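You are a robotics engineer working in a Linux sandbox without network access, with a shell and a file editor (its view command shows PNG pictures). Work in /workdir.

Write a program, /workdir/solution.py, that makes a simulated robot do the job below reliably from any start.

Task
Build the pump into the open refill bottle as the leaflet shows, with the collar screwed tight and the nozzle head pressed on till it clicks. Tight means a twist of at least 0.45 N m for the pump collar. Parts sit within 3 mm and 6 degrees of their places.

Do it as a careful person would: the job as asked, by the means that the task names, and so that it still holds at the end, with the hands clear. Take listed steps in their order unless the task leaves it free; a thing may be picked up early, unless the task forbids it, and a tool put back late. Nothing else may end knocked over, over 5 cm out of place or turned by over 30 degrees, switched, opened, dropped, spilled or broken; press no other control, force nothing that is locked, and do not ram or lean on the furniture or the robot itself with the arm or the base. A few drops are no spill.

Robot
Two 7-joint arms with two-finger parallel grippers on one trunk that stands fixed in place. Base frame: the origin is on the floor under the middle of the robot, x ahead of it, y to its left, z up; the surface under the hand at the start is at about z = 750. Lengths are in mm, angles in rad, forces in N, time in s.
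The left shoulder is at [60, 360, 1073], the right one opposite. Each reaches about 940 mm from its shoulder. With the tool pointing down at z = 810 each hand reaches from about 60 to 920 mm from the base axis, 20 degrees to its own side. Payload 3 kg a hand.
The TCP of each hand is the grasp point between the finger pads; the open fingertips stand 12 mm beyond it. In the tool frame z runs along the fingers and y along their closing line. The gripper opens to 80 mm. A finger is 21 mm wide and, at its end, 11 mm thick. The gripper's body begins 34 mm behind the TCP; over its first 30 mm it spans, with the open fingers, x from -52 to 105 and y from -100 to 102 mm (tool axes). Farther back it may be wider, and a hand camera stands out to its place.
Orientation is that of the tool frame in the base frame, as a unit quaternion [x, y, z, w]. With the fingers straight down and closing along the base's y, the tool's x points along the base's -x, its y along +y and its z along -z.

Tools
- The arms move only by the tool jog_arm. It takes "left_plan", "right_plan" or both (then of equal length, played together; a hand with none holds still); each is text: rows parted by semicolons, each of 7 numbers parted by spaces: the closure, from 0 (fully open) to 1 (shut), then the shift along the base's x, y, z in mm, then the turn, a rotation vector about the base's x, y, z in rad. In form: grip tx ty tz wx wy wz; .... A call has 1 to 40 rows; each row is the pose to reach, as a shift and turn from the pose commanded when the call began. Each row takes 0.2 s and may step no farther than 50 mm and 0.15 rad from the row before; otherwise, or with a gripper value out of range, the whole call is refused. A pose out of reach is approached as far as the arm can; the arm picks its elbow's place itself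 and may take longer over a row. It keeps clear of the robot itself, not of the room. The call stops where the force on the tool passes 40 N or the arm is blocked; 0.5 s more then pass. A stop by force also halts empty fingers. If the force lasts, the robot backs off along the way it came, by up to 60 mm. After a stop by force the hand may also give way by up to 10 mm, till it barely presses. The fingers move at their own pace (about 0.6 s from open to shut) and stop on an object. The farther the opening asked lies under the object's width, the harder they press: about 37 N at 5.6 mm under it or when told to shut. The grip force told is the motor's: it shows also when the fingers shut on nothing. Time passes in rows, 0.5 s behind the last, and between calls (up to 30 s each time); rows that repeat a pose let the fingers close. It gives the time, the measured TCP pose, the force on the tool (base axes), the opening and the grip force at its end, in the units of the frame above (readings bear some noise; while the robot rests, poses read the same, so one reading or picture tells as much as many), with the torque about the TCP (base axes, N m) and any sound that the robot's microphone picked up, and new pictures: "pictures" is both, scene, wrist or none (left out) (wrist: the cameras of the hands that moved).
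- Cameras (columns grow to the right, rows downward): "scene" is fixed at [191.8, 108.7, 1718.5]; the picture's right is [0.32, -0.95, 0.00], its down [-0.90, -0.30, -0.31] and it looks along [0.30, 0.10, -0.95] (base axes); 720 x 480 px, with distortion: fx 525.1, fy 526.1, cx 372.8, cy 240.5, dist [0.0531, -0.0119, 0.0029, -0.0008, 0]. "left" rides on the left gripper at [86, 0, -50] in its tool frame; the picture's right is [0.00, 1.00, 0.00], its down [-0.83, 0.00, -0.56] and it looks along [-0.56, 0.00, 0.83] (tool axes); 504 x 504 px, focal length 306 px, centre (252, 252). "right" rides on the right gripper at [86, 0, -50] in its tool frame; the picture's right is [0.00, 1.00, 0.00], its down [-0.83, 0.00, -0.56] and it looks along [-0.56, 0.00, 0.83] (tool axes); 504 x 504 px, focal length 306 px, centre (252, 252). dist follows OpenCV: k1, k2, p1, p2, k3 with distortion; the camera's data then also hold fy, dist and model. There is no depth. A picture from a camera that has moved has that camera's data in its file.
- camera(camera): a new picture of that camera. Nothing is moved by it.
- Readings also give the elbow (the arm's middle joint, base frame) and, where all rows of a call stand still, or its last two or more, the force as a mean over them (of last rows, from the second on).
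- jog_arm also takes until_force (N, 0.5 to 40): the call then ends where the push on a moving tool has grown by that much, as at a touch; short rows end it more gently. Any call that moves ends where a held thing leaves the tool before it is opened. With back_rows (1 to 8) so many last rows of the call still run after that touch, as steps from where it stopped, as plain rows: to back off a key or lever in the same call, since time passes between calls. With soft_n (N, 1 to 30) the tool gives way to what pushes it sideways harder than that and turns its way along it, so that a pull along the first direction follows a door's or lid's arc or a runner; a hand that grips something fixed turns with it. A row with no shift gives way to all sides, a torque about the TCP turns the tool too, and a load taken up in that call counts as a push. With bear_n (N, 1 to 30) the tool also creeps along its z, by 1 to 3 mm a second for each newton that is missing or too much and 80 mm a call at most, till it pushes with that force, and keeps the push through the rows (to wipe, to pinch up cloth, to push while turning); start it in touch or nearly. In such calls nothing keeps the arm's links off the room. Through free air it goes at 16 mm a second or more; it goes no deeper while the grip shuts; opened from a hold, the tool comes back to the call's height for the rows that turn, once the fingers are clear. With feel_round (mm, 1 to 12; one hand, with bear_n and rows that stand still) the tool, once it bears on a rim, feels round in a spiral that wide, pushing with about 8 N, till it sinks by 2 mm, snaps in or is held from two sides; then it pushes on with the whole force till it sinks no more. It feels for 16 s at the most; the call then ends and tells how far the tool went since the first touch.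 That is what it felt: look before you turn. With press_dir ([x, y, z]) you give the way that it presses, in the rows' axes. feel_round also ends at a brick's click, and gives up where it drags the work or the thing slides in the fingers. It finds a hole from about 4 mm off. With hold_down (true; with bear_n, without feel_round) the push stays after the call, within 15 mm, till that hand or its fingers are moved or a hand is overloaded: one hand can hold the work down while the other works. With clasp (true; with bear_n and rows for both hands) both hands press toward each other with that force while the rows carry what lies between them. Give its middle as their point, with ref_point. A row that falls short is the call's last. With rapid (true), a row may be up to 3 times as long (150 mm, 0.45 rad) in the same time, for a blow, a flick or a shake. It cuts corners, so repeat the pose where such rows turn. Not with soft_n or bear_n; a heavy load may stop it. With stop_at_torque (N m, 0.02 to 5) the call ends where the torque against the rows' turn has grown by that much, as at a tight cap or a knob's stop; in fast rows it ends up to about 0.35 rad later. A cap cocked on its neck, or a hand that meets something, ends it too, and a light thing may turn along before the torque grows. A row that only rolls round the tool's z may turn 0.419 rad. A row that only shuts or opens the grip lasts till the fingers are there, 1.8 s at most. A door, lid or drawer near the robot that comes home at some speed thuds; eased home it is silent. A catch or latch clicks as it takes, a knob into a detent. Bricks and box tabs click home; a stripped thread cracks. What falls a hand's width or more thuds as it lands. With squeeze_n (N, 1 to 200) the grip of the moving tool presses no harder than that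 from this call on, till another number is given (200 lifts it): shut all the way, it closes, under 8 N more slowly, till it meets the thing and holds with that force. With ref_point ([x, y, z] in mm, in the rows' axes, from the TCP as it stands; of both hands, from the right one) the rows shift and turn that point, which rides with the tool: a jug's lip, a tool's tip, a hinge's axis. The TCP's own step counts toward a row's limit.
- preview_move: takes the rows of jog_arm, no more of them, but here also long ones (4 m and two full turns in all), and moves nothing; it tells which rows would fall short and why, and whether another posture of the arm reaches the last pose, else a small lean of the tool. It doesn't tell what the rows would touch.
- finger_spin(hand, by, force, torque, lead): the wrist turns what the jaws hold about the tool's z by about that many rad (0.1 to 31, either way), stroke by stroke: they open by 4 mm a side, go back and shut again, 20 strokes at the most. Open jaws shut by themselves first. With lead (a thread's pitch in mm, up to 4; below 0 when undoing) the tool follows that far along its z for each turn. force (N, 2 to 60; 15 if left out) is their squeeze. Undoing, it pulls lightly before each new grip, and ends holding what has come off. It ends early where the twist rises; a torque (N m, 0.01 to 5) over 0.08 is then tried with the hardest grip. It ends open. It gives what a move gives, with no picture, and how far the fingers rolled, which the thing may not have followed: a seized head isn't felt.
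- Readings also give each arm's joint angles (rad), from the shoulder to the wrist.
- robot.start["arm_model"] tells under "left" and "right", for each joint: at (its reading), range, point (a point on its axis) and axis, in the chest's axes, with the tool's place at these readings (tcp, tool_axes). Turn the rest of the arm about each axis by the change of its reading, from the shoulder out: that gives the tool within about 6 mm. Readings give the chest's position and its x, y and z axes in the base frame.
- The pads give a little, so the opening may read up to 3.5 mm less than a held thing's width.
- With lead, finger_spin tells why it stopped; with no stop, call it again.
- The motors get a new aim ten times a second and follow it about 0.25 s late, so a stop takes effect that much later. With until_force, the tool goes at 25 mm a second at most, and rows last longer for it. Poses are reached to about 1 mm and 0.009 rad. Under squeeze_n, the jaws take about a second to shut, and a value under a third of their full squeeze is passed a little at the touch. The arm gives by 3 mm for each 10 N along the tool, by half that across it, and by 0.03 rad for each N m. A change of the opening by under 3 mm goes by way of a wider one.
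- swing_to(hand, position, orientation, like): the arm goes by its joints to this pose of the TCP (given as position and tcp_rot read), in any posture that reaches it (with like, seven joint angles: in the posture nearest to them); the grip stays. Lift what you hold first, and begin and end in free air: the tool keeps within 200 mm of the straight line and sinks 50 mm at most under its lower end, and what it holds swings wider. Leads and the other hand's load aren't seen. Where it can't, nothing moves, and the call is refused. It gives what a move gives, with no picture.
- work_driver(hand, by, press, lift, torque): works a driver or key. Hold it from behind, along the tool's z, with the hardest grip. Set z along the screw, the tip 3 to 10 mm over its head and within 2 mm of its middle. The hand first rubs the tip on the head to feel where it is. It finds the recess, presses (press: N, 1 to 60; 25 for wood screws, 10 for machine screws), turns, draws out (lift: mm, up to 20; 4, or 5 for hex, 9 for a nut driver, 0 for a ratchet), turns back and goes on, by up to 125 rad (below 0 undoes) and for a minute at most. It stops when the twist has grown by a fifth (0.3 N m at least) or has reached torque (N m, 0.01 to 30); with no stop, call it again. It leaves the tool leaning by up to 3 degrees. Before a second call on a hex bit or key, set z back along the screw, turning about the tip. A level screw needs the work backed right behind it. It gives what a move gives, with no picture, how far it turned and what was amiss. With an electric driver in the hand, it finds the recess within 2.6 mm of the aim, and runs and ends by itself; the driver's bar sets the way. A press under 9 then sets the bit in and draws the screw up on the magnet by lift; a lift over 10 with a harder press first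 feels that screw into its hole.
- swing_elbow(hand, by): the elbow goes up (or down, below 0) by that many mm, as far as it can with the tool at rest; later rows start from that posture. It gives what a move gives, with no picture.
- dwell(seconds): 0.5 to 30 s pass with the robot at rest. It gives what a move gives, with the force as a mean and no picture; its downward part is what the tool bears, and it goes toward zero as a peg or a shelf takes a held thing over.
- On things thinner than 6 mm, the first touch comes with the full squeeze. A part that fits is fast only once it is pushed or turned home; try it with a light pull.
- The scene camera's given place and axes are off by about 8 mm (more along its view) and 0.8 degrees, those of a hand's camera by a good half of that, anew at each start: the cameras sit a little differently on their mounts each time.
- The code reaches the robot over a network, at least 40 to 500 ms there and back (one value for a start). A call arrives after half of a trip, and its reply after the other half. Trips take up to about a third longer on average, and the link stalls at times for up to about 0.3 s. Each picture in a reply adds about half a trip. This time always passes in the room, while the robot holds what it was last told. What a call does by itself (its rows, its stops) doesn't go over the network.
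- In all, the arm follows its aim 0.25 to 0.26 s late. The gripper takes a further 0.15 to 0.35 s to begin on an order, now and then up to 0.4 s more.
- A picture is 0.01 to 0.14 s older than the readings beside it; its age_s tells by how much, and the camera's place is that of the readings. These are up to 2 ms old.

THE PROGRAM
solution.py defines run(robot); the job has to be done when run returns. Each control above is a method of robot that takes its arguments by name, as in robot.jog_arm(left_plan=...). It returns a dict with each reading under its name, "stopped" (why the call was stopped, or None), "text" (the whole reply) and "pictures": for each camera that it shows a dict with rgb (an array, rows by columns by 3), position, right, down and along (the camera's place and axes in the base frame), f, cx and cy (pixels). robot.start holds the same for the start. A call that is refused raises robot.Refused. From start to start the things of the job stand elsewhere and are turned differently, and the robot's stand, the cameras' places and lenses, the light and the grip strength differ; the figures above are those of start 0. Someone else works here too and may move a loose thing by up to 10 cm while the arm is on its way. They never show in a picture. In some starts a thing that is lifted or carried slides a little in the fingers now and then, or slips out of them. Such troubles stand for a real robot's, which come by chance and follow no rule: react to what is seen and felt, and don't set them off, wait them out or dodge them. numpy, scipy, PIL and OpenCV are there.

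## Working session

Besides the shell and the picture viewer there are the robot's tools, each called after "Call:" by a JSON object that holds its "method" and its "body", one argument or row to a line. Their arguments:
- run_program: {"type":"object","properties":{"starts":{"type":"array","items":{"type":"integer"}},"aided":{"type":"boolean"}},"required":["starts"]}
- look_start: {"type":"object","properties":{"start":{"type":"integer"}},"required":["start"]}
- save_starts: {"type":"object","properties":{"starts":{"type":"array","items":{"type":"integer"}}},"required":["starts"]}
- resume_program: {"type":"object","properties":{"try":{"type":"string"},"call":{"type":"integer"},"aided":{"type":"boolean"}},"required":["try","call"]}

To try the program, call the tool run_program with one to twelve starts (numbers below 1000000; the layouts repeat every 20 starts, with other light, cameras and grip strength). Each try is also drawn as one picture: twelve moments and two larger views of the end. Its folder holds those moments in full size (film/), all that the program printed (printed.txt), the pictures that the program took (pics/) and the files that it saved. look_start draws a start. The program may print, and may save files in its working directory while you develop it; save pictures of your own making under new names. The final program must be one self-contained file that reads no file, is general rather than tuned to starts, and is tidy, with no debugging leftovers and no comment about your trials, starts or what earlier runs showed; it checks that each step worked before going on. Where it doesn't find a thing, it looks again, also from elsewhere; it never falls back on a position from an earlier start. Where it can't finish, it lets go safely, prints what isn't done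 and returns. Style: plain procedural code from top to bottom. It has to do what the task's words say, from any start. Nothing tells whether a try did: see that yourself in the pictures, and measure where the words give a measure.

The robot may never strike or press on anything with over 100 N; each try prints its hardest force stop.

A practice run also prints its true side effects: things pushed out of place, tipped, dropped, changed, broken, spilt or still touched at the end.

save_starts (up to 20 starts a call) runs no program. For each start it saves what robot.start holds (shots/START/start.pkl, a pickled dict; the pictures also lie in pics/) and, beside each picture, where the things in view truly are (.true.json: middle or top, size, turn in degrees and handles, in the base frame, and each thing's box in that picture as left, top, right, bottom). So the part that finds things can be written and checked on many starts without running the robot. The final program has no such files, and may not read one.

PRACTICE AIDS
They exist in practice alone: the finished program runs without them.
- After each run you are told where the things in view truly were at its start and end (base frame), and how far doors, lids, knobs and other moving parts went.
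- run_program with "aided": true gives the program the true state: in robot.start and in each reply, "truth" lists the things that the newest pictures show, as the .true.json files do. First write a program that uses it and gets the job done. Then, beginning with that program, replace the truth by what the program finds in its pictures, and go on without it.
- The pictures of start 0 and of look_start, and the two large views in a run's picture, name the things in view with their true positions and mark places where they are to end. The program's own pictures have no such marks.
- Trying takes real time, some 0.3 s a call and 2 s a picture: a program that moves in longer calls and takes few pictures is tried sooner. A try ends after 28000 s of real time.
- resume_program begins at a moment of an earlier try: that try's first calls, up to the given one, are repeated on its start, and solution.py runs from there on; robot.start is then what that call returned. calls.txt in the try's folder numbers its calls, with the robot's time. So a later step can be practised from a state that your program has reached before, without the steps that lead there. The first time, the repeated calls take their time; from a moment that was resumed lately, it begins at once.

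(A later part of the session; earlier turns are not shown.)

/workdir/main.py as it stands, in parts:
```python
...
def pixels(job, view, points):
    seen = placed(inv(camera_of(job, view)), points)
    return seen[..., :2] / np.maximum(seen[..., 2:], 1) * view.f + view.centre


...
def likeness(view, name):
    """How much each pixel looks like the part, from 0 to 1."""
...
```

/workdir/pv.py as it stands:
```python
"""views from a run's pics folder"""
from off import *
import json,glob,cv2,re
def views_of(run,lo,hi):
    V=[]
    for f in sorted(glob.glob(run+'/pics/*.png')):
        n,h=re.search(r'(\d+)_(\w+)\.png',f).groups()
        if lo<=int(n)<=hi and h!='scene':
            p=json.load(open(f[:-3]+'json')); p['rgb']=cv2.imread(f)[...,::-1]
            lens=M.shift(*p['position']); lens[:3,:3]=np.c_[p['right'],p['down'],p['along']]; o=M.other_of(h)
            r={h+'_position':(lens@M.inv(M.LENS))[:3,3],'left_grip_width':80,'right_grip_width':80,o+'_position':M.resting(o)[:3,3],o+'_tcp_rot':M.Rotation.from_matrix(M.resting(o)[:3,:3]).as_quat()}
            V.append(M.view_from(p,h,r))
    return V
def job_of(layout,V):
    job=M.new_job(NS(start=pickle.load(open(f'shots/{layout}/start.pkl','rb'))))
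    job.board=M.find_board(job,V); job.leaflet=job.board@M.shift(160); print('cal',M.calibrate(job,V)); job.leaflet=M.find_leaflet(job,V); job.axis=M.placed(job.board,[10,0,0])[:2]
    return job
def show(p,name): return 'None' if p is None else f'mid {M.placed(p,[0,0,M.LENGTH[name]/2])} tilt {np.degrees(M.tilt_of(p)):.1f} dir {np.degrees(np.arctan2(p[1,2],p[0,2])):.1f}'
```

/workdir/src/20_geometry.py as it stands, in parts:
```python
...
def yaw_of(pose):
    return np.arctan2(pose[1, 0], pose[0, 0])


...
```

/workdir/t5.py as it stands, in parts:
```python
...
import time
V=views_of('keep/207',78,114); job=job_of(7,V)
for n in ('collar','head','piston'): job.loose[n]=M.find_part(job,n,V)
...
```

```bash
cd /workdir; sed -n 520,1050p main.py
```

```text
            cv2.polylines(free_range, [hull], True, reach, int(2 * margin))
    return norm(points[..., :2] - camera[:2, 3], axis=-1) < sample(free_range, pixels(job, view, points), 0)


def edge_profiles(image, spots, normals, reach, floor, signed=True):
    """For each spot, how well an edge from bright inside to dark outside fits each offset along its normal."""
    offsets = np.arange(-reach - 1, reach + 1.01, 0.5)
    along = normals[:, None, ::-1] * [1, -1]
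    line = spots[:, None] + offsets[:, None] * normals[:, None]
    values = np.mean([sample(image, line + step * along) for step in (-1, 0, 1)], axis=0)
    falls = values[:, :-4] - values[:, 4:]
    falls = np.maximum(falls, 0) if signed else abs(falls)
    return offsets[2:-2], falls / np.maximum(falls.max(axis=1, keepdims=True, initial=0), floor)


def nearest_edges(offsets, profiles):
    """The offset of each spot's best edge, a near one preferred, and how strong it is."""
    rows = np.arange(len(profiles))
    best = np.argmax(profiles * np.exp(-0.5 * (offsets / offsets[-1]) ** 2), axis=1)
    for _ in range(2):
        steps = np.clip(best[:, None] + [-1, 0, 1], 0, len(offsets) - 1)
        best = steps[rows, profiles[rows[:, None], steps].argmax(axis=1)]
    before, peak, after = (profiles[rows, np.clip(best + step, 0, len(offsets) - 1)] for step in (-1, 0, 1))
    between = np.clip(0.5 * (after - before) / np.maximum(2 * peak - before - after, 1e-6), -1, 1)
    return offsets[best] + 0.5 * between, peak * (best > 0) * (best < len(offsets) - 1)


def nudge(values):
    return shift(*values[:3]) @ turn(*values[3:6])


# ---------------------------------------------------------------- the board and the leaflet

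def plane_grid(frame, xs, ys, z):
    x, y = np.meshgrid(xs, ys, indexing="ij")
    return placed(frame, np.stack([x, y, np.full(x.shape, z)], axis=-1))


def correlate(image, kernel):
    return cv2.filter2D(image, -1, kernel.astype(np.float32), borderType=cv2.BORDER_CONSTANT)


def find_patch(job, views, colour, pattern, region):
    """The pose of a patch on the table that has less of this colour than what lies around it, or None."""
    xs, ys = np.arange(100, 1200, 4.0), np.arange(-700, 700, 4.0)
    grid = plane_grid(np.eye(4), xs, ys, TABLE_Z + 1)
    total, count = np.zeros((2, *grid.shape[:2]), np.float32)
    for view in views:
        channels, spots = cv2.split(cv2.GaussianBlur(view.rgb, (0, 0), 1.5)), pixels(job, view, grid)
        tint = sample((channels[1] - channels[colour]) / (channels[1] + channels[colour] + 10), spots)
        seen = in_sight(job, view, grid) & (sample(view.grey, spots) > 0.5 * view.light)
        if seen.any():
            total += seen * np.clip(tint - np.percentile(tint[seen], 35), -0.01, 0.05)
            count += seen
    offsets = plane_grid(np.eye(4), *[np.arange(-280, 281, 4.0)] * 2, 0)
    found = []
    for yaw in radians(np.arange(-40, 41)):
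        inner, outer = pattern(*placed(turn(z=-yaw), offsets)[..., :2].transpose(2, 0, 1))
        scores = correlate(total / np.maximum(count, 1), inner / inner.sum() - outer / outer.sum()) * region(grid)
        row, column = np.unravel_index(scores.argmax(), scores.shape)
        found.append((scores[row, column], xs[row], ys[column], yaw))
    score, x, y, yaw = max(found)
    return shift(x, y) @ turn(z=yaw) if score > 0.012 else None


def board_pattern(x, y):
    beyond = np.maximum(abs(x) - BOARD_HALF[0], abs(y) - BOARD_HALF[1])
    return (beyond < 0) & (beyond > -40), (beyond >= 0) & (beyond < 24)


def leaflet_pattern(x, y):
    """The leaflet's front face seems to start at its foot and to cover the table behind that."""
    inner = (x > 0) & (x < 20) & (abs(y) < LEAFLET_WIDTH / 2)
    return inner, ~inner & (x > -16) & (x < 16) & (abs(y) < LEAFLET_WIDTH / 2 + 30)


def find_board(job, views):
    return find_patch(job, views, 2, board_pattern, lambda grid: abs(grid[..., 1]) < 450)


def find_leaflet(job, views):
    behind_board = inv(job.board @ shift(300))
    return find_patch(job, views, 0, leaflet_pattern,
                      lambda grid: (abs(placed(behind_board, grid)[..., :2]) < (170, 280)).all(axis=-1))


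def board_edges(job, view, reach):
    """Points of the board's outline in its own frame, where the picture shows them, and their normals."""
    rim, outward = [], []
    for axis, sign in product((0, 1), (1, -1)):
        for run in np.arange(18 - BOARD_HALF[1 - axis], BOARD_HALF[1 - axis] - 17, 7.0):
            rim.append([*np.roll([sign * BOARD_HALF[axis], run], axis), BOARD_Z])
            outward.append([*np.roll([sign, 0.0], axis), 0])
    rim, outward = np.array(rim), np.array(outward)
    spots = pixels(job, view, placed(job.board, rim))
    along = pixels(job, view, placed(job.board, rim + np.cross([0, 0, 1], outward))) - spots
    normals = along[:, ::-1] * [-1, 1] / norm(along, axis=1, keepdims=True)
    offsets, strength = nearest_edges(*edge_profiles(view.grey, spots, normals, reach, 0.04 * view.light))
    side_shows = ((placed(inv(job.board), camera_of(job, view)[:3, 3]) - rim) * outward).sum(axis=1) > 0
    good = in_sight(job, view, placed(job.board, rim), bottle_solids(job), reach) & (strength > 0.7)
    good &= ~side_shows | (reach > 4)
    return rim[good], (spots + offsets[:, None] * normals)[good], normals[good]


def calibrate(job, views):
    """Fits the board's pose, and how each camera sits on its hand, to the board's outline; returns the misfit."""
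    board, mount = job.board, dict(job.mount)
    spread = np.r_[50, 50, 0.2, np.tile([8, 8, 8, 0.012, 0.012, 0.012], 2)]

    def misfits(values, edges):
        x, y, yaw, *rest = values * spread
        job.board = board @ shift(x, y) @ turn(z=yaw)
        for index, hand in enumerate(HANDS):
            job.mount[hand] = mount[hand] @ nudge(rest[6 * index:])
        return np.concatenate([((pixels(job, view, placed(job.board, rim)) - spots) * normals).sum(axis=1)
                               for view, (rim, spots, normals) in zip(views, edges)] + [0.5 * values])

    values = np.zeros(len(spread))
    for reach in (14, 8, 4, 2.5, 2.5):
        edges = [board_edges(job, view, reach) for view in views]
        values = least_squares(misfits, values, loss="cauchy", f_scale=reach / 7, args=(edges,)).x
        left_over = misfits(values, edges)
    return np.median(abs(left_over)) if len(left_over) > 30 * len(views) else np.inf


# ---------------------------------------------------------------- finding the parts

@cache
def part_solids(name):
    """The corners of the convex pieces of a part."""
    solids = [np.vstack([ring(radius, z) for z, radius in piece]) for piece in PROFILE[name]]
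    if name == "head":
        cuts = [placed(shift(reach, 0, z) @ turn(y=pi / 2 + droop), ring(radius, 0, 12)) for reach, z, radius, droop in SPOUT]
        solids += [np.vstack(pair) for pair in zip(cuts, cuts[1:])]
    return solids


def shape_of(name):
    """What is to be seen of a part: pairs of a surface's look and the pieces that have it."""
    return [(name, part_solids(name))]


BORE = [("bore", [ring(9.1, LENGTH["barrel"])])]
STEM = [("piston", [np.vstack([ring(4.9, 22), ring(4.9, 50.4), ring(4, 52)])])]


def edge_map(view, kind):
    """A picture whose values fall at the outline of such a surface, and the least fall that counts as an edge."""
    if kind not in view.maps:
        if kind == "piston":
            view.maps[kind] = view.rgb[..., 2] - view.rgb[..., 0], 0.15 * view.light
        elif kind == "spring":
            disc = cv2.getStructuringElement(cv2.MORPH_ELLIPSE, (15, 15))
            closed, opened = (cv2.morphologyEx(view.grey, way, disc) for way in (cv2.MORPH_CLOSE, cv2.MORPH_OPEN))
            view.maps[kind] = cv2.GaussianBlur((closed - opened) / (closed + 20), (0, 0), 0.8), 0.15
        elif kind == "barrel":
            view.maps[kind] = view.rgb[..., 2], 0.07 * view.light
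        else:
            view.maps[kind] = -np.sqrt(view.grey + 5), 0.12 * np.sqrt(view.light)
    return view.maps[kind]


def outline(job, view, solids, pose, screens, gap):
    """Points in the part's frame that lie on its visible outline, and the outline's normals there."""
    spots = [pixels(job, view, placed(pose, solid)) for solid in solids]
    points, normals = [], []
    for index, solid in enumerate(solids):
        order, sides = hull_of(spots[index])
        ends = np.r_[order, order[0]]
        run = np.r_[0, np.cumsum(norm(np.diff(spots[index][ends], axis=0), axis=1))]
        marks = np.linspace(0, run[-1], min(int(run[-1] / gap), 150) + 2)[:-1] + 1e-6
        side = np.searchsorted(run, marks) - 1
        part = ((marks - run[side]) / np.diff(run)[side])[:, None]
        rim = solid[ends[side]] * (1 - part) + solid[ends[side + 1]] * part
        beside = pixels(job, view, placed(pose, rim)) + sides[side]
        bare = np.all([outside(beside, other) > 0.9 for other in spots], axis=0)
        points.append(rim[bare])
        normals.append(sides[side][bare])
    points, normals = np.vstack(points), np.vstack(normals)
    seen = in_sight(job, view, placed(pose, points), screens)
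    return points[seen], normals[seen]


def outline_evidence(job, shape, views, pose, axes, reach, screens):
    """For all outline points: how far each small move shifts them, their edge profiles, and their weights."""
    slopes, profiles, weights = [], [], []
    for view, (kind, solids) in product(views, shape):
        scale = view.f / norm(placed(pose, solids[-1]).mean(axis=0) - camera_of(job, view)[:3, 3])
        points, normals = outline(job, view, solids, pose, screens, max(2, 1.5 * scale))
        spots = pixels(job, view, placed(pose, points))
        moved = [pixels(job, view, placed(axes @ nudge(step) @ inv(axes) @ pose, points)) for step in np.eye(6) * 1e-3]
        slopes.append(((np.array(moved) - spots) * normals).sum(axis=2).T * 1e3)
        image, floor = edge_map(view, kind)
        offsets, profile = edge_profiles(image, spots, normals, reach, floor, signed=kind != "barrel")
        profiles.append(profile)
        weights.append(np.full(len(spots), 1 / (1 + 0.4 * scale ** 2)))
    return np.vstack(slopes), offsets, np.vstack(profiles), np.concatenate(weights)


def edge_share(job, shape, views, pose, screens):
    """The share of the shape's outline at which the views have an edge."""
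    _, offsets, profiles, _ = outline_evidence(job, shape, views, pose, pose, 4, screens)
    return profiles[:, abs(offsets) <= 0.5].max(axis=1).mean() if len(profiles) >= 12 else 0.0


def fit_shape(job, shape, views, pose, axes, spread, screens=(), reaches=(12, 6, 3, 2)):
    """Moves a shape from a first guess onto its outline in the views.

    spread tells how far it may be off, in shifts along and turns about the axes. Returns the pose
    and the share of the outline that has an edge.
    """
    spread, total, guess = np.maximum(spread, 1e-6), np.zeros(6), pose
    random = np.random.default_rng(0)
    for reach in reaches:
        slopes, offsets, profiles, trust = outline_evidence(job, shape, views, pose, axes, reach, screens)
        if len(slopes) < 12:
            return guess, 0.0
        if reach > 4:
            padded = np.pad(gaussian_filter1d(profiles, reach / 6, axis=1), ((0, 0), (1, 1)))
            middle, scatter = np.zeros(6), np.diag((spread * reach / reaches[0]) ** 2)
            for _ in range(5):
                trials = random.multivariate_normal(middle, scatter, 600)
                columns = np.clip(np.rint((trials @ slopes.T + reach) * 2) + 1, 0, len(offsets) + 1).astype(int)
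                scores = padded[np.arange(len(slopes)), columns].mean(axis=1)
                best = trials[np.argsort(0.004 * (((total + trials) / spread) ** 2).sum(axis=1) - scores)[:30]]
                middle, scatter = best.mean(axis=0), np.cov(best.T) * 1.5
            total += middle
        else:
            found, strength = nearest_edges(offsets, profiles)
            step = np.zeros(6)
            for _ in range(6):
                weights = trust * strength ** 2 / (1 + ((slopes @ step - found) / (0.3 * reach)) ** 2)
                step = np.linalg.solve(slopes.T * weights @ slopes + np.diag(spread ** -2),
                                       slopes.T * weights @ found - total / spread ** 2)
            total += step
        pose = axes @ nudge(total) @ inv(axes) @ guess
    return pose, edge_share(job, shape, views, pose, screens)


def screens_of(job, name):
    """The things that may hide a loose part."""
    others = [placed(pose, solid) for other, pose in job.loose.items() if other != name for solid in part_solids(other)]
    return bottle_solids(job) + others


def fit_loose(job, name, views, pose, slack):
    """Fits a part that rests on the table, up to slack mm from the pose given."""
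    screens = screens_of(job, name)
    spin = 0.03 * slack * (abs(pose[2, 2]) < 0.7 or name == "head")
    axes = shift(*placed(pose, [0, 0, LENGTH[name] / 2]))
    pose, quality = fit_shape(job, shape_of(name), views, pose, axes, [slack, slack, 1.5, 0.08, 0.08, spin], screens)
    if not radians(5) < tilt_of(pose) < radians(168):
        middle = [*placed(pose, [0, 0, LENGTH[name] / 2])[:2], floor_under(job, pose[:3, 3]) + LENGTH[name] / 2]
        flat = shift(*middle) @ turn(z=yaw_of(pose)) @ turn(x=pi * (pose[2, 2] < 0)) @ shift(z=-LENGTH[name] / 2)
        flat, flat_quality = fit_shape(job, shape_of(name), views, flat, axes, [1, 1, 0.5, 0, 0, spin / 2], screens, (3, 2))
        if flat_quality > quality - 0.08:
            return flat, flat_quality
    return pose, quality


def fit_held(job, name, views, tool, held):
    """Fits a part between the fingers, where it may have slid or swung; returns its pose in the base frame."""
    shape = shape_of(name) + BORE * (name == "barrel")
    near = fit_shape(job, shape, views, tool @ held, tool, [1.5, 0.5, 1.5, 0.015, 0.04, 0.03], reaches=(8, 5, 3, 2))
    far = fit_shape(job, shape, views, tool @ held, tool, [5, 0.7, 5, 0.04, 0.2, 0.1], reaches=(40, 20, 10, 5, 3, 2))
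    return far if far[1] > near[1] + 0.04 else near


def likeness(view, name):
    """How much each pixel looks like the part, from 0 to 1."""
    red, _, blue = cv2.split(cv2.GaussianBlur(view.rgb, (0, 0), 0.8))
    tint = (blue - red) / (blue + red + 20)
    bluish = np.clip((tint - np.median(tint) - 0.15) / 0.15, 0, 1)
    dark = np.clip((0.55 - view.grey / view.light) / 0.15, 0, 1)
    if name == "barrel":
        ground = cv2.medianBlur(view.rgb.astype(np.uint8), 61).astype(np.float32)
        paler = tint - (ground[..., 2] - ground[..., 0]) / (ground[..., 2] + ground[..., 0] + 20)
        return np.clip((paler - 0.008) / 0.015, 0, 1) * np.clip((blue / (ground[..., 2] + 1) - 0.85) / 0.15, 0, 1) * (1 - bluish)
    if name == "spring":
        square = np.ones((5, 5))
        coils = cv2.morphologyEx(view.grey, cv2.MORPH_BLACKHAT, square) / (cv2.dilate(view.grey, square) + 0.3 * view.light)
        coils = cv2.morphologyEx(cv2.morphologyEx(coils, cv2.MORPH_CLOSE, square), cv2.MORPH_OPEN, square)
        solid = cv2.dilate(cv2.morphologyEx(np.maximum(bluish, dark), cv2.MORPH_OPEN, square), square)
        return np.clip((coils - 0.03) / 0.07, 0, 1) * (1 - solid)
    return bluish if name == "piston" else dark


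def filled(job, views, maps, points):
    """How much each point in space looks like the part from all views that show it."""
    seen = np.array([in_sight(job, view, points, bottle_solids(job)) for view in views])
    likes = np.array([sample(image, pixels(job, view, points), 0) for view, image in zip(views, maps)])
    return ((seen * likes).sum(axis=0) / np.maximum(seen.sum(axis=0) + 0.2, 2.5)) ** 2 * (leaflet_gap(job, points) > 3)


@cache
def part_pattern(name):
    """Points just inside the part's surface, and points a little outside it."""
    skin = part_skin(name)
    cloud = np.random.default_rng(0).uniform(skin.min(axis=0) - 9, skin.max(axis=0) + 9, (30000, 3))
    faces = [ConvexHull(solid).equations for solid in part_solids(name)]
    depth = np.min([(cloud @ face[:, :3].T + face[:, 3]).max(axis=1) for face in faces], axis=0)
    return cloud[(depth < 0) & (depth > -4)][:500], cloud[(depth > 3) & (depth < 8)][:500]


def stances(name):
    """The poses in which the part can rest on a floor at height 0, with its bulk over the origin."""
    bulk = np.average(part_discs(name)[:, :3], axis=0, weights=part_discs(name)[:, 3] ** 2)
    for tilt, spin, lift in STANCES[name]:
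        round_from_above = tilt % 180 == 0 and name != "head"
        for yaw in radians(np.arange(0, 360, 360 if round_from_above else 10)):
            pose = turn(z=yaw) @ turn(x=radians(tilt)) @ turn(z=radians(spin)) @ shift(*-bulk)
            yield shift(z=lift - placed(pose, part_skin(name))[:, 2].min()) @ pose


def part_guesses(job, name, views, cell=2.5):
    """Score and pose of the likeliest places of a part, the best first."""
    maps = [likeness(view, name) for view in views]
    floor = plane_grid(job.board, np.arange(-230, 330, 4.0), np.arange(-400, 400, 4.0), 0)
    floor[..., 2] = floor_under(job, floor)
    columns = sum(filled(job, views, maps, floor + [0, 0, height]) for height in (7, 17, 27))
    spots = cv2.GaussianBlur(columns, (0, 0), 1.5) - cv2.GaussianBlur(columns, (0, 0), 6)
    reach = int(max(LENGTH[name], 60) / cell) + 4
    across = np.arange(-reach, reach + 1) * cell
    block = corners_of(across, across, np.arange(26) * cell).reshape(len(across), len(across), -1, 3)
    steps = corners_of(range(-5, 6), range(-5, 6), [0])
    strides = np.array([block.shape[1] * block.shape[2], block.shape[2], 1])
    guesses = []
    for _ in range(5):
        row, column = np.unravel_index(spots.argmax(), spots.shape)
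        cv2.circle(spots, (int(column), int(row)), 5, -1, -1)
        space = filled(job, views, maps, floor[row, column] + block).ravel()
        for pose in stances(name):
            cells = [np.rint(placed(pose, points) / cell) + [reach, reach, 0] for points in part_pattern(name)]
            inner, outer = (space[((steps @ strides)[:, None] + part[part[:, 2] >= 0] @ strides).astype(int)] for part in cells)
            scores = inner.mean(axis=1) - outer.mean(axis=1)
            guesses.append((scores.max(), shift(*floor[row, column] + cell * steps[scores.argmax()]) @ pose))
    return sorted(guesses, key=first, reverse=True)


def find_part(job, name, views):
    """The pose of a loose part, or None if the views do not show it."""
    tried, found = [], []
    guesses = part_guesses(job, name, views)
    for score, guess in guesses:
        marks = placed(guess, part_discs(name)[:, :3])
        taken = any(norm((guess - other)[:2, 3]) < 20 for other in job.loose.values() if name == "head")
        if score > max(0.15, 0.7 * guesses[0][0]) and not taken and all(abs(marks - other).max() > 15 for other in tried):
            tried.append(marks)
            pose, quality = fit_loose(job, name, views, guess, 3)
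            found.append((quality + score, quality, pose))
            if quality > 0.8 or len(tried) == 6:
                break
    _, quality, pose = max(found, key=first, default=(0, 0, None))
    return pose if quality > 0.6 else None


# ---------------------------------------------------------------- choosing how to hold a part

def sight_room(job, tool, target, blocks):
    """How far the camera's line of sight to the target keeps from the blocks."""
    return room(job, np.linspace((tool @ LENS)[:3, 3], target, 14)[:-2], blocks)


def tip_lift(job, tool, opening):
    """How far the tool has to be raised for its fingertips to clear the floor."""
    tips = placed(tool, finger_skin(opening))
    return max(0, (floor_under(job, tips) + 2.5 - tips[:, 2]).max())


def grip_places(name, pose):
    """Where along its axis a part that lies so can be gripped, and how wide it is there."""
    places = [(GRIP_AT[name], WIDTH[name])] + LOWER_GRIPS[name]
    if pose[2, 2] > 0.7:
        return places[:1]
    return places[-1:] if pose[2, 2] < -0.7 or name == "head" else places


def width_at(name, pose, tool):
    """How wide the part is between the fingers of this grip."""
    grip = inv(pose) @ tool
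    if abs(grip[2, 1]) > 0.7:
        return LENGTH[name]
    return min(grip_places(name, pose), key=lambda place: abs(place[0] - grip[2, 3]))[1]


def grips_on(name, pose):
    """Cost and tool pose of the ways to grip a part that lies so: across its axis or, if it has fallen, end to end."""
    lying = abs(pose[2, 2]) < 0.7
    upward = np.arctan2(pose[2, 1], pose[2, 0])
    yaws = radians([side + step for side in (0, 180) for step in range(-45, 46, 15)]) + upward * lying
    if not lying and name != "head":
        yaws = radians(range(0, 360, 15))
    plain_leans = (-pi / 2, pi / 2) if lying else [pi * (pose[2, 2] < 0)]
    slants = radians(range(-60, 61, 10))
    for (height, _), yaw, plain, slant in product(grip_places(name, pose), yaws, plain_leans, slants):
        overhang = max(0, 12 * abs(np.cos(plain + slant)) + 10.5 * abs(np.sin(plain + slant)) - 12)
        tool = pose @ shift(z=height + overhang * np.sign(height - LENGTH[name] / 2)) @ pointing(yaw, plain + slant)
        yield (2 if lying else 6) * abs(slant) + 20 * abs(tool[2, 1]) + 3 * abs(np.sin(yaw)) * (name == "head"), tool
    for yaw, slant in product((pi / 2, -pi / 2), slants) if lying and LENGTH[name] < 56 else ():
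        yield 8 + abs(slant), pose @ shift(z=LENGTH[name] / 2) @ turn(z=upward) @ turn(y=pi / 2) @ pointing(yaw, slant)


def grip_choices(job, name, pose):
    """Cost, hand and tool pose of each grip from above whose fingertips clear the floor."""
    skin, body = placed(pose, part_skin(name)), cKDTree(BODY_SKIN)
    for cost, tool in grips_on(name, pose):
        lift = tip_lift(job, tool, width_at(name, pose, tool) + 24)
        tool = shift(z=lift) @ tool
        if tool[2, 2] > -0.48 or lift > 12.5 or body.query(placed(inv(tool), skin))[0].min() < 12:
            continue
        for hand, side in SIDE.items():
            away = tool[:2, 3] - [60, side * 360]
            easy_yaw = np.arctan2(away[1], away[0]) - side * radians(20) + pi
            stretch = norm(away) / 200 + max(0, norm(away) - 550) / 50
            yield cost + 0.3 * lift + stretch - np.cos(yaw_of(tool) - easy_yaw), hand, tool


def roomy_grips(job, name, pose, blocks):
    """The grips for which there is room, the best first; a narrow gap or a blocked view puts one back."""
    waiting = []
    for cost, hand, tool in sorted(grip_choices(job, name, pose), key=first):
        width = width_at(name, pose, tool)
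        gaps = {opening: hand_room(job, hand, tool, opening, blocks) for opening in (width + 24, width + 12)}
        opening = max(gaps, key=lambda opening: min(gaps[opening], 8))
        if gaps[opening] > 2 and room(job, placed(tool, finger_skin(width)), blocks) > 2:
            hidden = sight_room(job, shift(z=HOVER) @ tool, placed(tool, [0, 0, 10]), blocks) < 8
            insort(waiting, (cost + max(0, 80 / gaps[opening] - 3.2) + 6 * hidden, hand, tool, opening), key=first)
        while waiting and waiting[0][0] <= cost:
            yield waiting.pop(0)[1:]
    yield from (grip[1:] for grip in waiting)


def spout_error(job, pose):
    return wrapped(yaw_of(pose) - yaw_of(job.board) - SPOUT_ON_BOARD)


def seat_choices(job, name, hand, held):
    """Tool poses that put the part in its place, the best first; held is its pose in the tool's frame."""
    place = shift(*job.axis, SEAT_Z[name] + 30 * (name == "spring")) @ turn(z=yaw_of(job.board) + SPOUT_ON_BOARD)
    tools = [place @ turn(z=yaw) @ inv(held) for yaw in radians(np.arange(0, 360, 15))]
    camera_side, wrist_side = np.array([-0.85, 0.5 * SIDE[hand], 0]), np.array([-0.4, 0.9 * SIDE[hand], 0])
    by_ease = sorted(tools, key=lambda tool: 2 * tool[:3, 2] @ wrist_side - tool[:3, 0] @ camera_side)
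    if name == "head":
        by_ease = tools[:1] + (by_ease if abs(held[2, 2]) < 0.6 else [])
    blocks = obstacles(job, but=name)
    for tool in by_ease:
        if hand_room(job, hand, tool, WIDTH[name] + 12, blocks[blocks[:, 5] < NECK_Z]) > 5:
            yield tool


def over_seat(name, seat, held):
    return shift(z=VIEW_Z[name] - (seat @ held)[2, 3]) @ seat


def can_seat(job, name, hand, tool, pose):
    held = inv(tool) @ pose
    by_top = abs(held[1, 2]) < 0.3 and (name == "head" or inv(held)[2, 3] > GRIP_AT[name] - 6)
    for seat in seat_choices(job, name, hand, held) if by_top and held[2, 2] < 0.5 else ():
        joints = reaches(job, hand, seat)
        if joints is not None and wrist_room(job, hand, joints, obstacles(job, but=name)) > 10:
            if follow(job, hand, joints, [over_seat(name, seat, held)], 0.08):
                return True
    return False


def grip_plans(job, name, pose, serves):
    """Hand, tool pose and opening with which the part can be taken so that the grip serves its end, the best first."""
    blocks = obstacles(job, but=name)
    for hand, tool, opening in roomy_grips(job, name, pose, blocks):
        if any(hand == bad_hand and norm(turn_between(tool, bad)) < 0.4 and norm((tool - bad)[:3, 3]) < 20
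               for bad_hand, bad in job.bad_grips):
            continue
        joints = reaches(job, hand, tool)
        if joints is not None and wrist_room(job, hand, joints, blocks) > 8 and serves(job, name, hand, tool, pose):
            yield hand, tool, opening


def at_turn_of(job, name):
    """The job as it will stand when the parts before this one are built in."""
    before = ORDER[:ORDER.index(name)]
    loose = {other: pose for other, pose in job.loose.items() if other not in before}
    return SimpleNamespace(**{**vars(job), "built": before, "loose": loose})


def has_room(job, name, pose):
    """Whether a part that lies so can be taken and built in when its turn comes."""
    return any(grip_plans(at_turn_of(job, name), name, pose, can_seat))


def spare_choices(job, name, hand, tool, pose):
    """Tool poses that set a part, gripped so, down on the board where it has room; from upside down, on its side."""
    blocks, opening = obstacles(job, but=name), width_at(name, pose, tool) + 12
    tips = [tip for tip in radians([75, -75] if pose[2, 2] < -0.7 else [0]) if (tool @ turn(y=tip))[2, 2] < -0.7]
    for (x, y), yaw, tip in product(SPARE_SPOTS, radians([0, 45, -45, 90, -90, 135, -135, 180]), tips):
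        step = turn(z=yaw) @ tool @ turn(y=tip) @ inv(tool)
        skin = placed(step @ pose, part_skin(name))
        step = job.board @ shift(*([x, y] - skin.mean(axis=0)[:2]), BOARD_Z - skin[:, 2].min()) @ step
        goal = shift(z=tip_lift(job, step @ tool, opening)) @ step @ tool
        if room(job, placed(step @ pose, part_skin(name)), blocks) > 15 and hand_room(job, hand, goal, opening, blocks) > 8:
            joints = reaches(job, hand, goal)
            if joints is not None and wrist_room(job, hand, joints, blocks) > 15 and (tip or has_room(job, name, step @ pose)):
                yield goal


def can_shift(job, name, hand, tool, pose):
    return next(spare_choices(job, name, hand, tool, pose), None) is not None


def watch_choices(job, hand, target):
    """Tool poses from which this hand's camera sees, from the side, what the other hand holds over the target."""
    worker = tool_of(job, other_of(hand))
    screen = cKDTree(placed(worker, HAND_SKIN[other_of(hand)]))
    blocks = obstacles(job)
    choices = []
    for yaw, lean, distance in product(radians(np.arange(0, 360, 15)), radians([10, 20, 30, -85]), (200, 230, 260, 300)):
        tool = facing(target, distance, yaw, lean)
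        lens = tool @ LENS
        across = abs(lens[:2, 2] @ worker[:2, 1]) / norm(lens[:2, 2])
        own_side = lens[:2, 2] @ [0.5, -0.85 * SIDE[hand]] / norm(lens[:2, 2])
        sight = np.linspace(lens[:3, 3], target + [0, 0, 10], 25)
        if across > 0.55 and own_side > 0.2 and screen.query(sight)[0].min() > 18:
            choices.append((distance / 100 - across - 0.5 * own_side + 2 * abs(lens[2, 2] + 0.6), tool))
    for _, tool in sorted(choices, key=first):
        joints = reaches(job, hand, tool) if hand_room(job, hand, tool, 80, blocks) > 20 else None
        if joints is not None and other_arm_room(job, hand, tool, joints) > 30:
            yield tool


# ---------------------------------------------------------------- looking round

def tour(job, hand, poses):
```

```bash
cd /workdir; sed -n 1050,1460p main.py
```

```text
def tour(job, hand, poses):
    """Pictures from those of the poses that the hand gets to."""
    return [look(job, hand) for pose in poses if travel(job, hand, pose)]


def locate_board(job):
    """Looks down from high over the table until the board shows."""
    views = []
    for (x, y), hand in product(((520, 110), (600, 0), (450, 260)), HANDS):
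        park(job, other_of(hand))
        views += tour(job, hand, [facing([x, SIDE[hand] * y, TABLE_Z], 450, 0, radians(-20))])
        board = find_board(job, views)
        if board is not None:
            job.board, job.leaflet = board, board @ shift(160)
            return
    raise Trouble("the board with the bottle is nowhere to be seen")


def look_round(job, places):
    views = []
    for hand, side in SIDE.items():
        park(job, other_of(hand))
        views += tour(job, hand, [facing(placed(job.board, [x, side * y, TABLE_Z]), distance, side * radians(yaw), radians(lean))
                                  for x, y, distance, yaw, lean in places])
    return views


def survey(job, wanted):
    """Finds the board, the leaflet and the loose parts anew; looks from more places if the wanted part is missing."""
    on_board = placed(inv(job.board), [*job.axis, 0]) if job.built else [*BOTTLE_ON_BOARD, 0]
    for _ in range(3):
        views = look_round(job, WIDE_LOOKS)
        board = find_board(job, views)
        if board is None:
            locate_board(job)
            continue
        job.board = board
        if calibrate(job, views) < 0.4:
            break
    else:
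        raise Trouble("the board's edges cannot be made out")
    job.axis = placed(job.board, on_board)[:2]
    leaflet = find_leaflet(job, views)
    job.leaflet = job.board @ shift(160) if leaflet is None else leaflet
    job.loose = {}
    for more_places in ([], NEAR_LOOKS):
        views += look_round(job, more_places) if more_places else []
        for name in ("collar", "head", "piston", "barrel", "spring"):
            pose = None if name in job.built or name in job.loose else find_part(job, name, views)
            if pose is not None:
                job.loose[name] = pose
        if wanted in job.loose:
            return
    raise Trouble(f"the {wanted} is nowhere to be seen")


# ---------------------------------------------------------------- taking a part and putting it back

def holds(job, hand, width):
    return -3.5 < job.reading[hand + "_grip_width"] - width < 2


def approach(job, name, serves):
    """Brings a hand over a loose part; returns the hand, the pose and opening of the grip, and close pictures."""
    if not any(grip_plans(job, name, job.loose[name], serves)):
        job.bad_grips = []
    for hand, tool, opening in islice(grip_plans(job, name, job.loose[name], serves), 10):
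        job.opening[hand] = 80
        for either in HANDS:
            park(job, either)
        views = tour(job, hand, [shift(z=2 * HOVER) @ tool @ shift(y=50 * SIDE[hand])])
        if travel(job, hand, shift(z=HOVER) @ tool) and can_go_on(job, hand, tool, obstacles(job, but=name)):
            return hand, tool, opening, views + [look(job, hand)]
        job.bad_grips.append((hand, tool))
    raise Trouble(f"there is no room to grip the {name}")


def take(job, name, serves):
    """Lifts a loose part and notes it in job.hold; False if it is no longer there or does not come along."""
    hand, tool, opening, views = approach(job, name, serves)
    before = job.loose.pop(name)
    pose, _ = fit_loose(job, name, views, before, 5)
    tool = pose @ inv(before) @ tool
    tool = shift(z=tip_lift(job, tool, opening)) @ tool
    if (edge_share(job, shape_of(name), views[-1:], pose, screens_of(job, name)) < 0.5
            or norm((pose - before)[:3, 3]) > 5 or hand_room(job, hand, tool, opening, obstacles(job)) < 1):
        return False
    job.opening[hand] = opening
    move(job, hand, shift(z=HOVER - 10) @ tool)
    if move(job, hand, tool, 10, until_force=6):
        settle(job, hand, tool)
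        set_grip(job, hand, 0, squeeze_n=SQUEEZE[name])
        held, width = inv(tool_of(job, hand)) @ pose, width_at(name, pose, tool)
        if holds(job, hand, width) and rise(job, hand, HOVER, 15) and holds(job, hand, width):
            job.hold = SimpleNamespace(name=name, hand=hand, width=width, held=held, taken_at=pose @ inv(held))
            return True
    job.bad_grips.append((hand, tool))
    let_go(job, hand, opening)
    return False


def let_go(job, hand, opening):
    job.hold = None
    set_grip(job, hand, opening)
    rise(job, hand, 50)


def back_out(job, hand, opening):
    """Lets go and draws the fingers out along their length, so that they hook under nothing."""
    job.hold = None
    set_grip(job, hand, opening)
    move(job, hand, tool_of(job, hand) @ shift(z=-45), 15, until_force=6)


def still_holds(job):
    """Whether the part is still between the fingers; forgets it if it is not."""
    if job.hold and not holds(job, job.hold.hand, job.hold.width):
        let_go(job, job.hold.hand, 80)
    return job.hold is not None


def set_down(job, tools):
    """Sets the held part down at the first of these tool poses that can be got to; False if it is lost or none can."""
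    hold = job.hold
    park(job, other_of(hold.hand))
    for tool in tools:
        arrived = travel(job, hold.hand, shift(z=30) @ tool, placed(hold.held, part_skin(hold.name)))
        if not still_holds(job):
            return False
        if arrived and can_go_on(job, hold.hand, tool, obstacles(job)):
            move(job, hold.hand, shift(z=-0.5) @ tool, 3, until_force=4)
            let_go(job, hold.hand, hold.width + 12)
            job.loose[hold.name] = tool @ hold.held
            return True
    return False


def spare_places(job):
    hold = job.hold
    return spare_choices(job, hold.name, hold.hand, hold.taken_at, hold.taken_at @ hold.held)


def put_back(job):
    """Frees the hand, if it still holds a part: that goes back to where it was, to a spare place, or straight down."""
    if still_holds(job):
        hold = job.hold
        job.bad_grips.append((hold.hand, hold.taken_at))
        if not set_down(job, chain([hold.taken_at], spare_places(job))) and job.hold:
            rise(job, hold.hand, TABLE_Z - tool_of(job, hold.hand)[2, 3], 5, until_force=4)
            let_go(job, hold.hand, hold.width + 12)


def make_room(job):
    """Moves the parts that will be too cramped at their turn to better places; False if one must be found anew."""
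    for name in ORDER:
        pose = job.loose.get(name)
        if pose is not None and not has_room(job, name, pose) and any(grip_plans(job, name, pose, can_shift)):
            if not (take(job, name, can_shift) and set_down(job, spare_places(job))) or pose[2, 2] < -0.7:
                return False
    return True


# ---------------------------------------------------------------- building a part in

def carry(job):
    """Brings the held part upright over the bottle; False if it does not get there."""
    hold = job.hold
    for seat in seat_choices(job, hold.name, hold.hand, hold.held):
        arrived = travel(job, hold.hand, over_seat(hold.name, seat, hold.held), placed(hold.held, part_skin(hold.name)))
        if not still_holds(job):
            return False
        if arrived and can_go_on(job, hold.hand, seat, obstacles(job)):
            return True
    return False


def find_opening(job, name, views, screens):
    """Notes in job.axis where the barrel's mouth or the piston's stem, which takes this part, is seen."""
    shape, foot = (BORE, SEAT_Z["barrel"]) if name in ("spring", "piston") else (STEM, SEAT_Z["piston"])
    top = np.vstack(shape[0][1])[:, 2].max()
    axes = shift(*job.axis, foot + top)
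    pose, quality = fit_shape(job, shape, views, shift(*job.axis, foot), axes, [2, 2, 0.5, 0.01, 0.01, 0], screens, (8, 4, 2))
    if quality > 0.6:
        job.axis = placed(pose, [0, 0, top])[:2]


def check_hold(job):
    """Measures with both cameras how the part sits in the fingers and where it has to go; False if it is not seen."""
    hold, watcher = job.hold, other_of(job.hold.hand)
    aim = np.r_[job.axis, VIEW_Z[hold.name] + (55 if hold.name == "barrel" else -10)]
    watching = any(travel(job, watcher, pose) for pose in islice(watch_choices(job, watcher, aim), 12))
    views = [look(job, hold.hand)] + ([look(job, watcher)] if watching else [])
    tool = tool_of(job, hold.hand)
    park(job, watcher)
    pose, quality = fit_held(job, hold.name, views, tool, hold.held)
    if quality < 0.5:
        return False
    hold.held = inv(tool) @ pose
    if hold.name != "barrel":
        find_opening(job, hold.name, views, [placed(pose, solid) for solid in part_solids(hold.name)])
    return True


def held_pose(job):
    return tool_of(job, job.hold.hand) @ job.hold.held


def lower_in(job, aside):
    """Lowers the held part into its opening, this far aside of where that was seen; True if it may be let go."""
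    name, hand, held = job.hold.name, job.hold.hand, job.hold.held
    tool, guide = tool_of(job, hand), placed(held, [0, 0, GUIDE_AT[name]])
    tool = shift(*(job.axis + aside - placed(tool, guide)[:2]), -held_pose(job)[2, 3]) @ tool
    move(job, hand, shift(z=VIEW_Z[name]) @ tool, 10)
    if move(job, hand, shift(z=ENGAGE_Z[name]) @ tool, 5, until_force=4):
        settle(job, hand, shift(z=ENGAGE_Z[name]) @ tool, guide)
        rise(job, hand, PUSH_Z[name] - ENGAGE_Z[name], 2 + (name == "barrel"), until_force=24 if name == "head" else 4)
    job.clicked = name == "head" and "snap" in job.reading["text"]
    borne = job.reading["stopped"] or name not in ("barrel", "piston")
    if job.clicked or borne and held_pose(job)[2, 3] < RELEASE_Z[name]:
        return True
    rise(job, hand, VIEW_Z[name] - held_pose(job)[2, 3], 10)
    return False


def insert(job):
    """Puts the held part into the bottle and lets go, unless it is lost on the way or does not go in."""
    for aside in ((0, 0), (0, 0), (1, 0), (-1, 0), (0, 1), (0, -1)):
        for _ in range(3):
            if not (still_holds(job) and carry(job) and check_hold(job) and still_holds(job)):
                return
            if tilt_of(held_pose(job)) < MOST_TILT[job.hold.name]:
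                break
        if lower_in(job, np.array(aside)):
            job.put_in = held_pose(job)
            back_out(job, job.hold.hand, job.hold.width + 14)
            return


# ---------------------------------------------------------------- fastening and checking

def from_above(job, hand, z, yaw=0.0):
    return shift(*job.axis, z) @ pointing(yaw - SIDE[hand] * radians(30))


def inspect(job, hand, z):
    """A steep and a slanting picture of what is at this height over the bottle, or none."""
    park(job, other_of(hand))
    job.opening[hand] = 80
    views = []
    for distance, lean, yaws in ((170, -31, (30, 0, 60, -30, 90, -60)), (190, 12, (70, 40, 10, 100, -20))):
        poses = (facing([*job.axis, z], distance, -SIDE[hand] * radians(yaw), radians(lean)) for yaw in yaws)
        if not any(travel(job, hand, pose) for pose in poses):
            return []
        views.append(look(job, hand))
    return views


def seen_in_bottle(job, name, hand):
    """The pose in which a part sits in the bottle, or None if it is not there."""
    top = SEAT_Z[name] + LENGTH[name]
    views = inspect(job, hand, top)
    if not views:
        return None
    shape = {"barrel": BORE, "piston": STEM}.get(name, shape_of(name))
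    tilt = 0.08 * (name in ("collar", "head"))
    spread = [2, 2, 3, tilt, tilt, 0.1 * (name == "head")]
    for yaws in ([yaw_of(job.put_in)], radians(np.arange(0, 360, 15)) if name == "head" else [0]):
        guesses = [shift(*job.axis, SEAT_Z[name] + proud) @ turn(z=yaw) for proud in (0, 6, 12) for yaw in yaws]
        fits = [fit_shape(job, shape, views, guess, shift(*job.axis, top), spread) for guess in guesses]
        pose, quality = max(fits, key=lambda fit: fit[1])
        if quality > 0.72:
            break
    return pose if quality > 0.6 else None


def spring_in_barrel(job, hand):
    """Whether the spring's top coil shows in the barrel, whose floor is dark without it."""
    views = inspect(job, hand, SEAT_Z["barrel"] + LENGTH["barrel"])
    if not views:
        return False
    view = views[0]
    find_opening(job, "spring", [view], ())
    top = np.r_[job.axis, SEAT_Z["spring"] + LENGTH["spring"] - 1]
    floor, coil, wall = (np.median(sample(view.grey, pixels(job, view, top + ring(radius, 0)))) for radius in (3, 6, 8.5))
    return coil - floor > 0.35 * (wall - floor)


def straddle(job, hand, tool, width):
    """Lowers the open fingers round what sits on the bottle; False if they do not get there."""
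    job.opening[hand] = width + 16
    if travel(job, hand, shift(z=50) @ tool) and move(job, hand, tool, 5, until_force=5):
        return True
    rise(job, hand, 30)
    park(job, hand)
    return False


def screw_on(job, hand, cocked):
    """Turns the collar till the twist has risen, after undoing it if it is cocked; False if the twist does not rise."""
    if not straddle(job, hand, from_above(job, hand, 926), WIDTH["collar"]):
        return False
    if cocked:
        job.reading = job.robot.finger_spin(hand=hand, by=-7, force=30, torque=2 * TWIST, lead=-3)
    for _ in range(5):
        set_grip(job, hand, WIDTH["collar"] + 16)
        tool = tool_of(job, hand)
        settle(job, hand, put_at([*job.axis, np.clip(tool[2, 3], 922.5, 926)], tool))
        job.reading = job.robot.finger_spin(hand=hand, by=8, force=30, torque=TWIST, lead=3)
        tight = "twist" in (job.reading["stopped"] or "")
        if tight:
            break
    let_go(job, hand, WIDTH["collar"] + 16)
    return tight


def turn_spout(job, hand, pose):
    """Turns the seated head towards where its spout belongs, by a quarter turn at most."""
    back = turn(z=-np.clip(spout_error(job, pose), -pi / 2, pi / 2))
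    middle = shift(*job.axis, pose[2, 3] + GRIP_AT["head"]) @ turn(z=yaw_of(pose))
    for tool, end in ((middle @ pointing(yaw), middle @ back @ pointing(yaw)) for yaw in (pi, 0)):
        joints = reaches(job, hand, tool)
        if joints is not None and follow(job, hand, joints, glide(tool, end)) and straddle(job, hand, tool, WIDTH["head"]):
            set_grip(job, hand, 0, squeeze_n=20)
            move(job, hand, shift(*job.axis) @ back @ shift(*-job.axis) @ tool_of(job, hand), stop_at_torque=0.3)
            job.put_in = back @ pose
            let_go(job, hand, WIDTH["head"] + 16)
            return


def press_home(job, hand, name):
    """Presses on top of a part with shut fingers; False if they do not get there."""
    top = SEAT_Z[name] + LENGTH[name] + 12
    job.opening[hand] = 0
    park(job, hand)
    if not travel(job, hand, from_above(job, hand, top + 35)):
        return False
    move(job, hand, from_above(job, hand, top - 16), 2, until_force=30 if name == "head" else 4)
    rise(job, hand, 40)
    return True


def finish(job, name, hand):
    """Checks that a part is in its place and makes it fast; False if it is not in the bottle."""
    if name == "spring":
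        return spring_in_barrel(job, hand)
    fast = job.clicked if name == "head" else name != "collar"
    for _ in range(8):
        pose = seen_in_bottle(job, name, hand)
        if pose is None:
            return False
        job.axis = placed(pose, [0, 0, LENGTH[name] * (0.5 if name == "collar" else 1)])[:2]
        at_home = fast and pose[2, 3] < SEAT_Z[name] + 2.5
        if at_home and (name != "head" or abs(spout_error(job, pose)) < radians(2.5)):
            return True
        if at_home:
            turn_spout(job, hand, pose)
        else:
            fast = screw_on(job, hand, fast) if name == "collar" else press_home(job, hand, name)
    raise Trouble(f"the {name} does not go home")


def build_in(job, name):
    for attempt in range(8):
        if attempt or name not in job.loose:
            survey(job, name)
        hand = job.hold.hand if make_room(job) and take(job, name, can_seat) else None
        if hand:
            insert(job)
        put_back(job)
        if hand and name not in job.loose:
            job.built.append(name)
            if finish(job, name, hand) or finish(job, name, other_of(hand)):
                return
            job.built.remove(name)
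    raise Trouble(f"the {name} does not get into the bottle")


def new_job(robot):
    job = SimpleNamespace(robot=robot, reading=robot.start, board=shift(5000), leaflet=shift(5000), axis=None, loose={},
                          built=[], hold=None, put_in=np.eye(4), clicked=False, bad_grips=[], rest_joints={},
                          opening={hand: 80 for hand in HANDS}, mount={hand: np.eye(4) for hand in HANDS})
    for hand in HANDS:
        job.rest_joints[hand] = follow(job, hand, joints_of(job, hand), glide(tool_of(job, hand), resting(hand)))[-1]
    return job


def run(robot):
    job = new_job(robot)
    to_do = list(ORDER)
    try:
        locate_board(job)
        while to_do:
            build_in(job, to_do[0])
            to_do.pop(0)
    except (Trouble, robot.Refused) as trouble:
        print(f"Not done: {', '.join(to_do)}; {trouble}")
    try:
        put_back(job)
        for hand in HANDS:
            park(job, hand)
    except robot.Refused as refusal:
        print(f"The hands are not parked: {refusal}")
```

```bash
cd /workdir; cat off.py; cat > t6.py <<'E'
from pv import *
import time
V=views_of('keep/207',78,114); job=job_of(7,V)
print('board',job.board[:2,3],np.degrees(M.yaw_of(job.board)),'leaflet',job.leaflet[:2,3],np.degrees(M.yaw_of(job.leaflet)))
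rows=[]
for v in V:
    l=M.likeness(v,'barrel')
    im=v.rgb.astype(np.uint8)[...,::-1].copy()
    c=M.pixels(job,v,np.array([488,211,774.])); cv2.circle(im,tuple(int(a) for a in c),4,(0,0,255),1)
    rows.append(np.hstack([im,np.repeat((l*255).astype(np.uint8)[...,None],3,2)]))
print(len(rows))
cv2.imwrite('m1.png',np.vstack([np.hstack(rows[0:2]),np.hstack(rows[2:4])]))
E
OMP_NUM_THREADS=1 python t6.py; ls keep/207/pics | tail -30
```

```text
import pickle,numpy as np
import main as M
from types import SimpleNamespace as NS
np.set_printoptions(precision=1,suppress=True,linewidth=220)
def state(run,upto=None):
    L=pickle.load(open(run+'/log.pkl','rb'))[:upto]
    job=M.new_job(NS(start=L[0][2]))
    st=[r for n,k,r,t in L if n=='job'][-1]
    for k in ('board','mount','leaflet','loose','axis','built'): setattr(job,k,st[k])
    job.reading=[r for n,k,r,t in L if 'left_position' in r][-1]
    return job
cal 0.11381650863751998
board [483.1  79.3] -0.006984610743293001 leaflet [760. 140.] 5.0
10
124_left.json
124_left.png
127_left.json
127_left.png
130_left.json
130_left.png
134_left.json
134_left.png
137_left.json
137_left.png
140_left.json
140_left.png
143_left.json
143_left.png
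150_right.json
150_right.png
153_right.json
153_right.png
157_right.json
157_right.png
160_right.json
160_right.png
163_right.json
163_right.png
167_right.json
167_right.png
170_right.json
170_right.png
173_right.json
173_right.png
```

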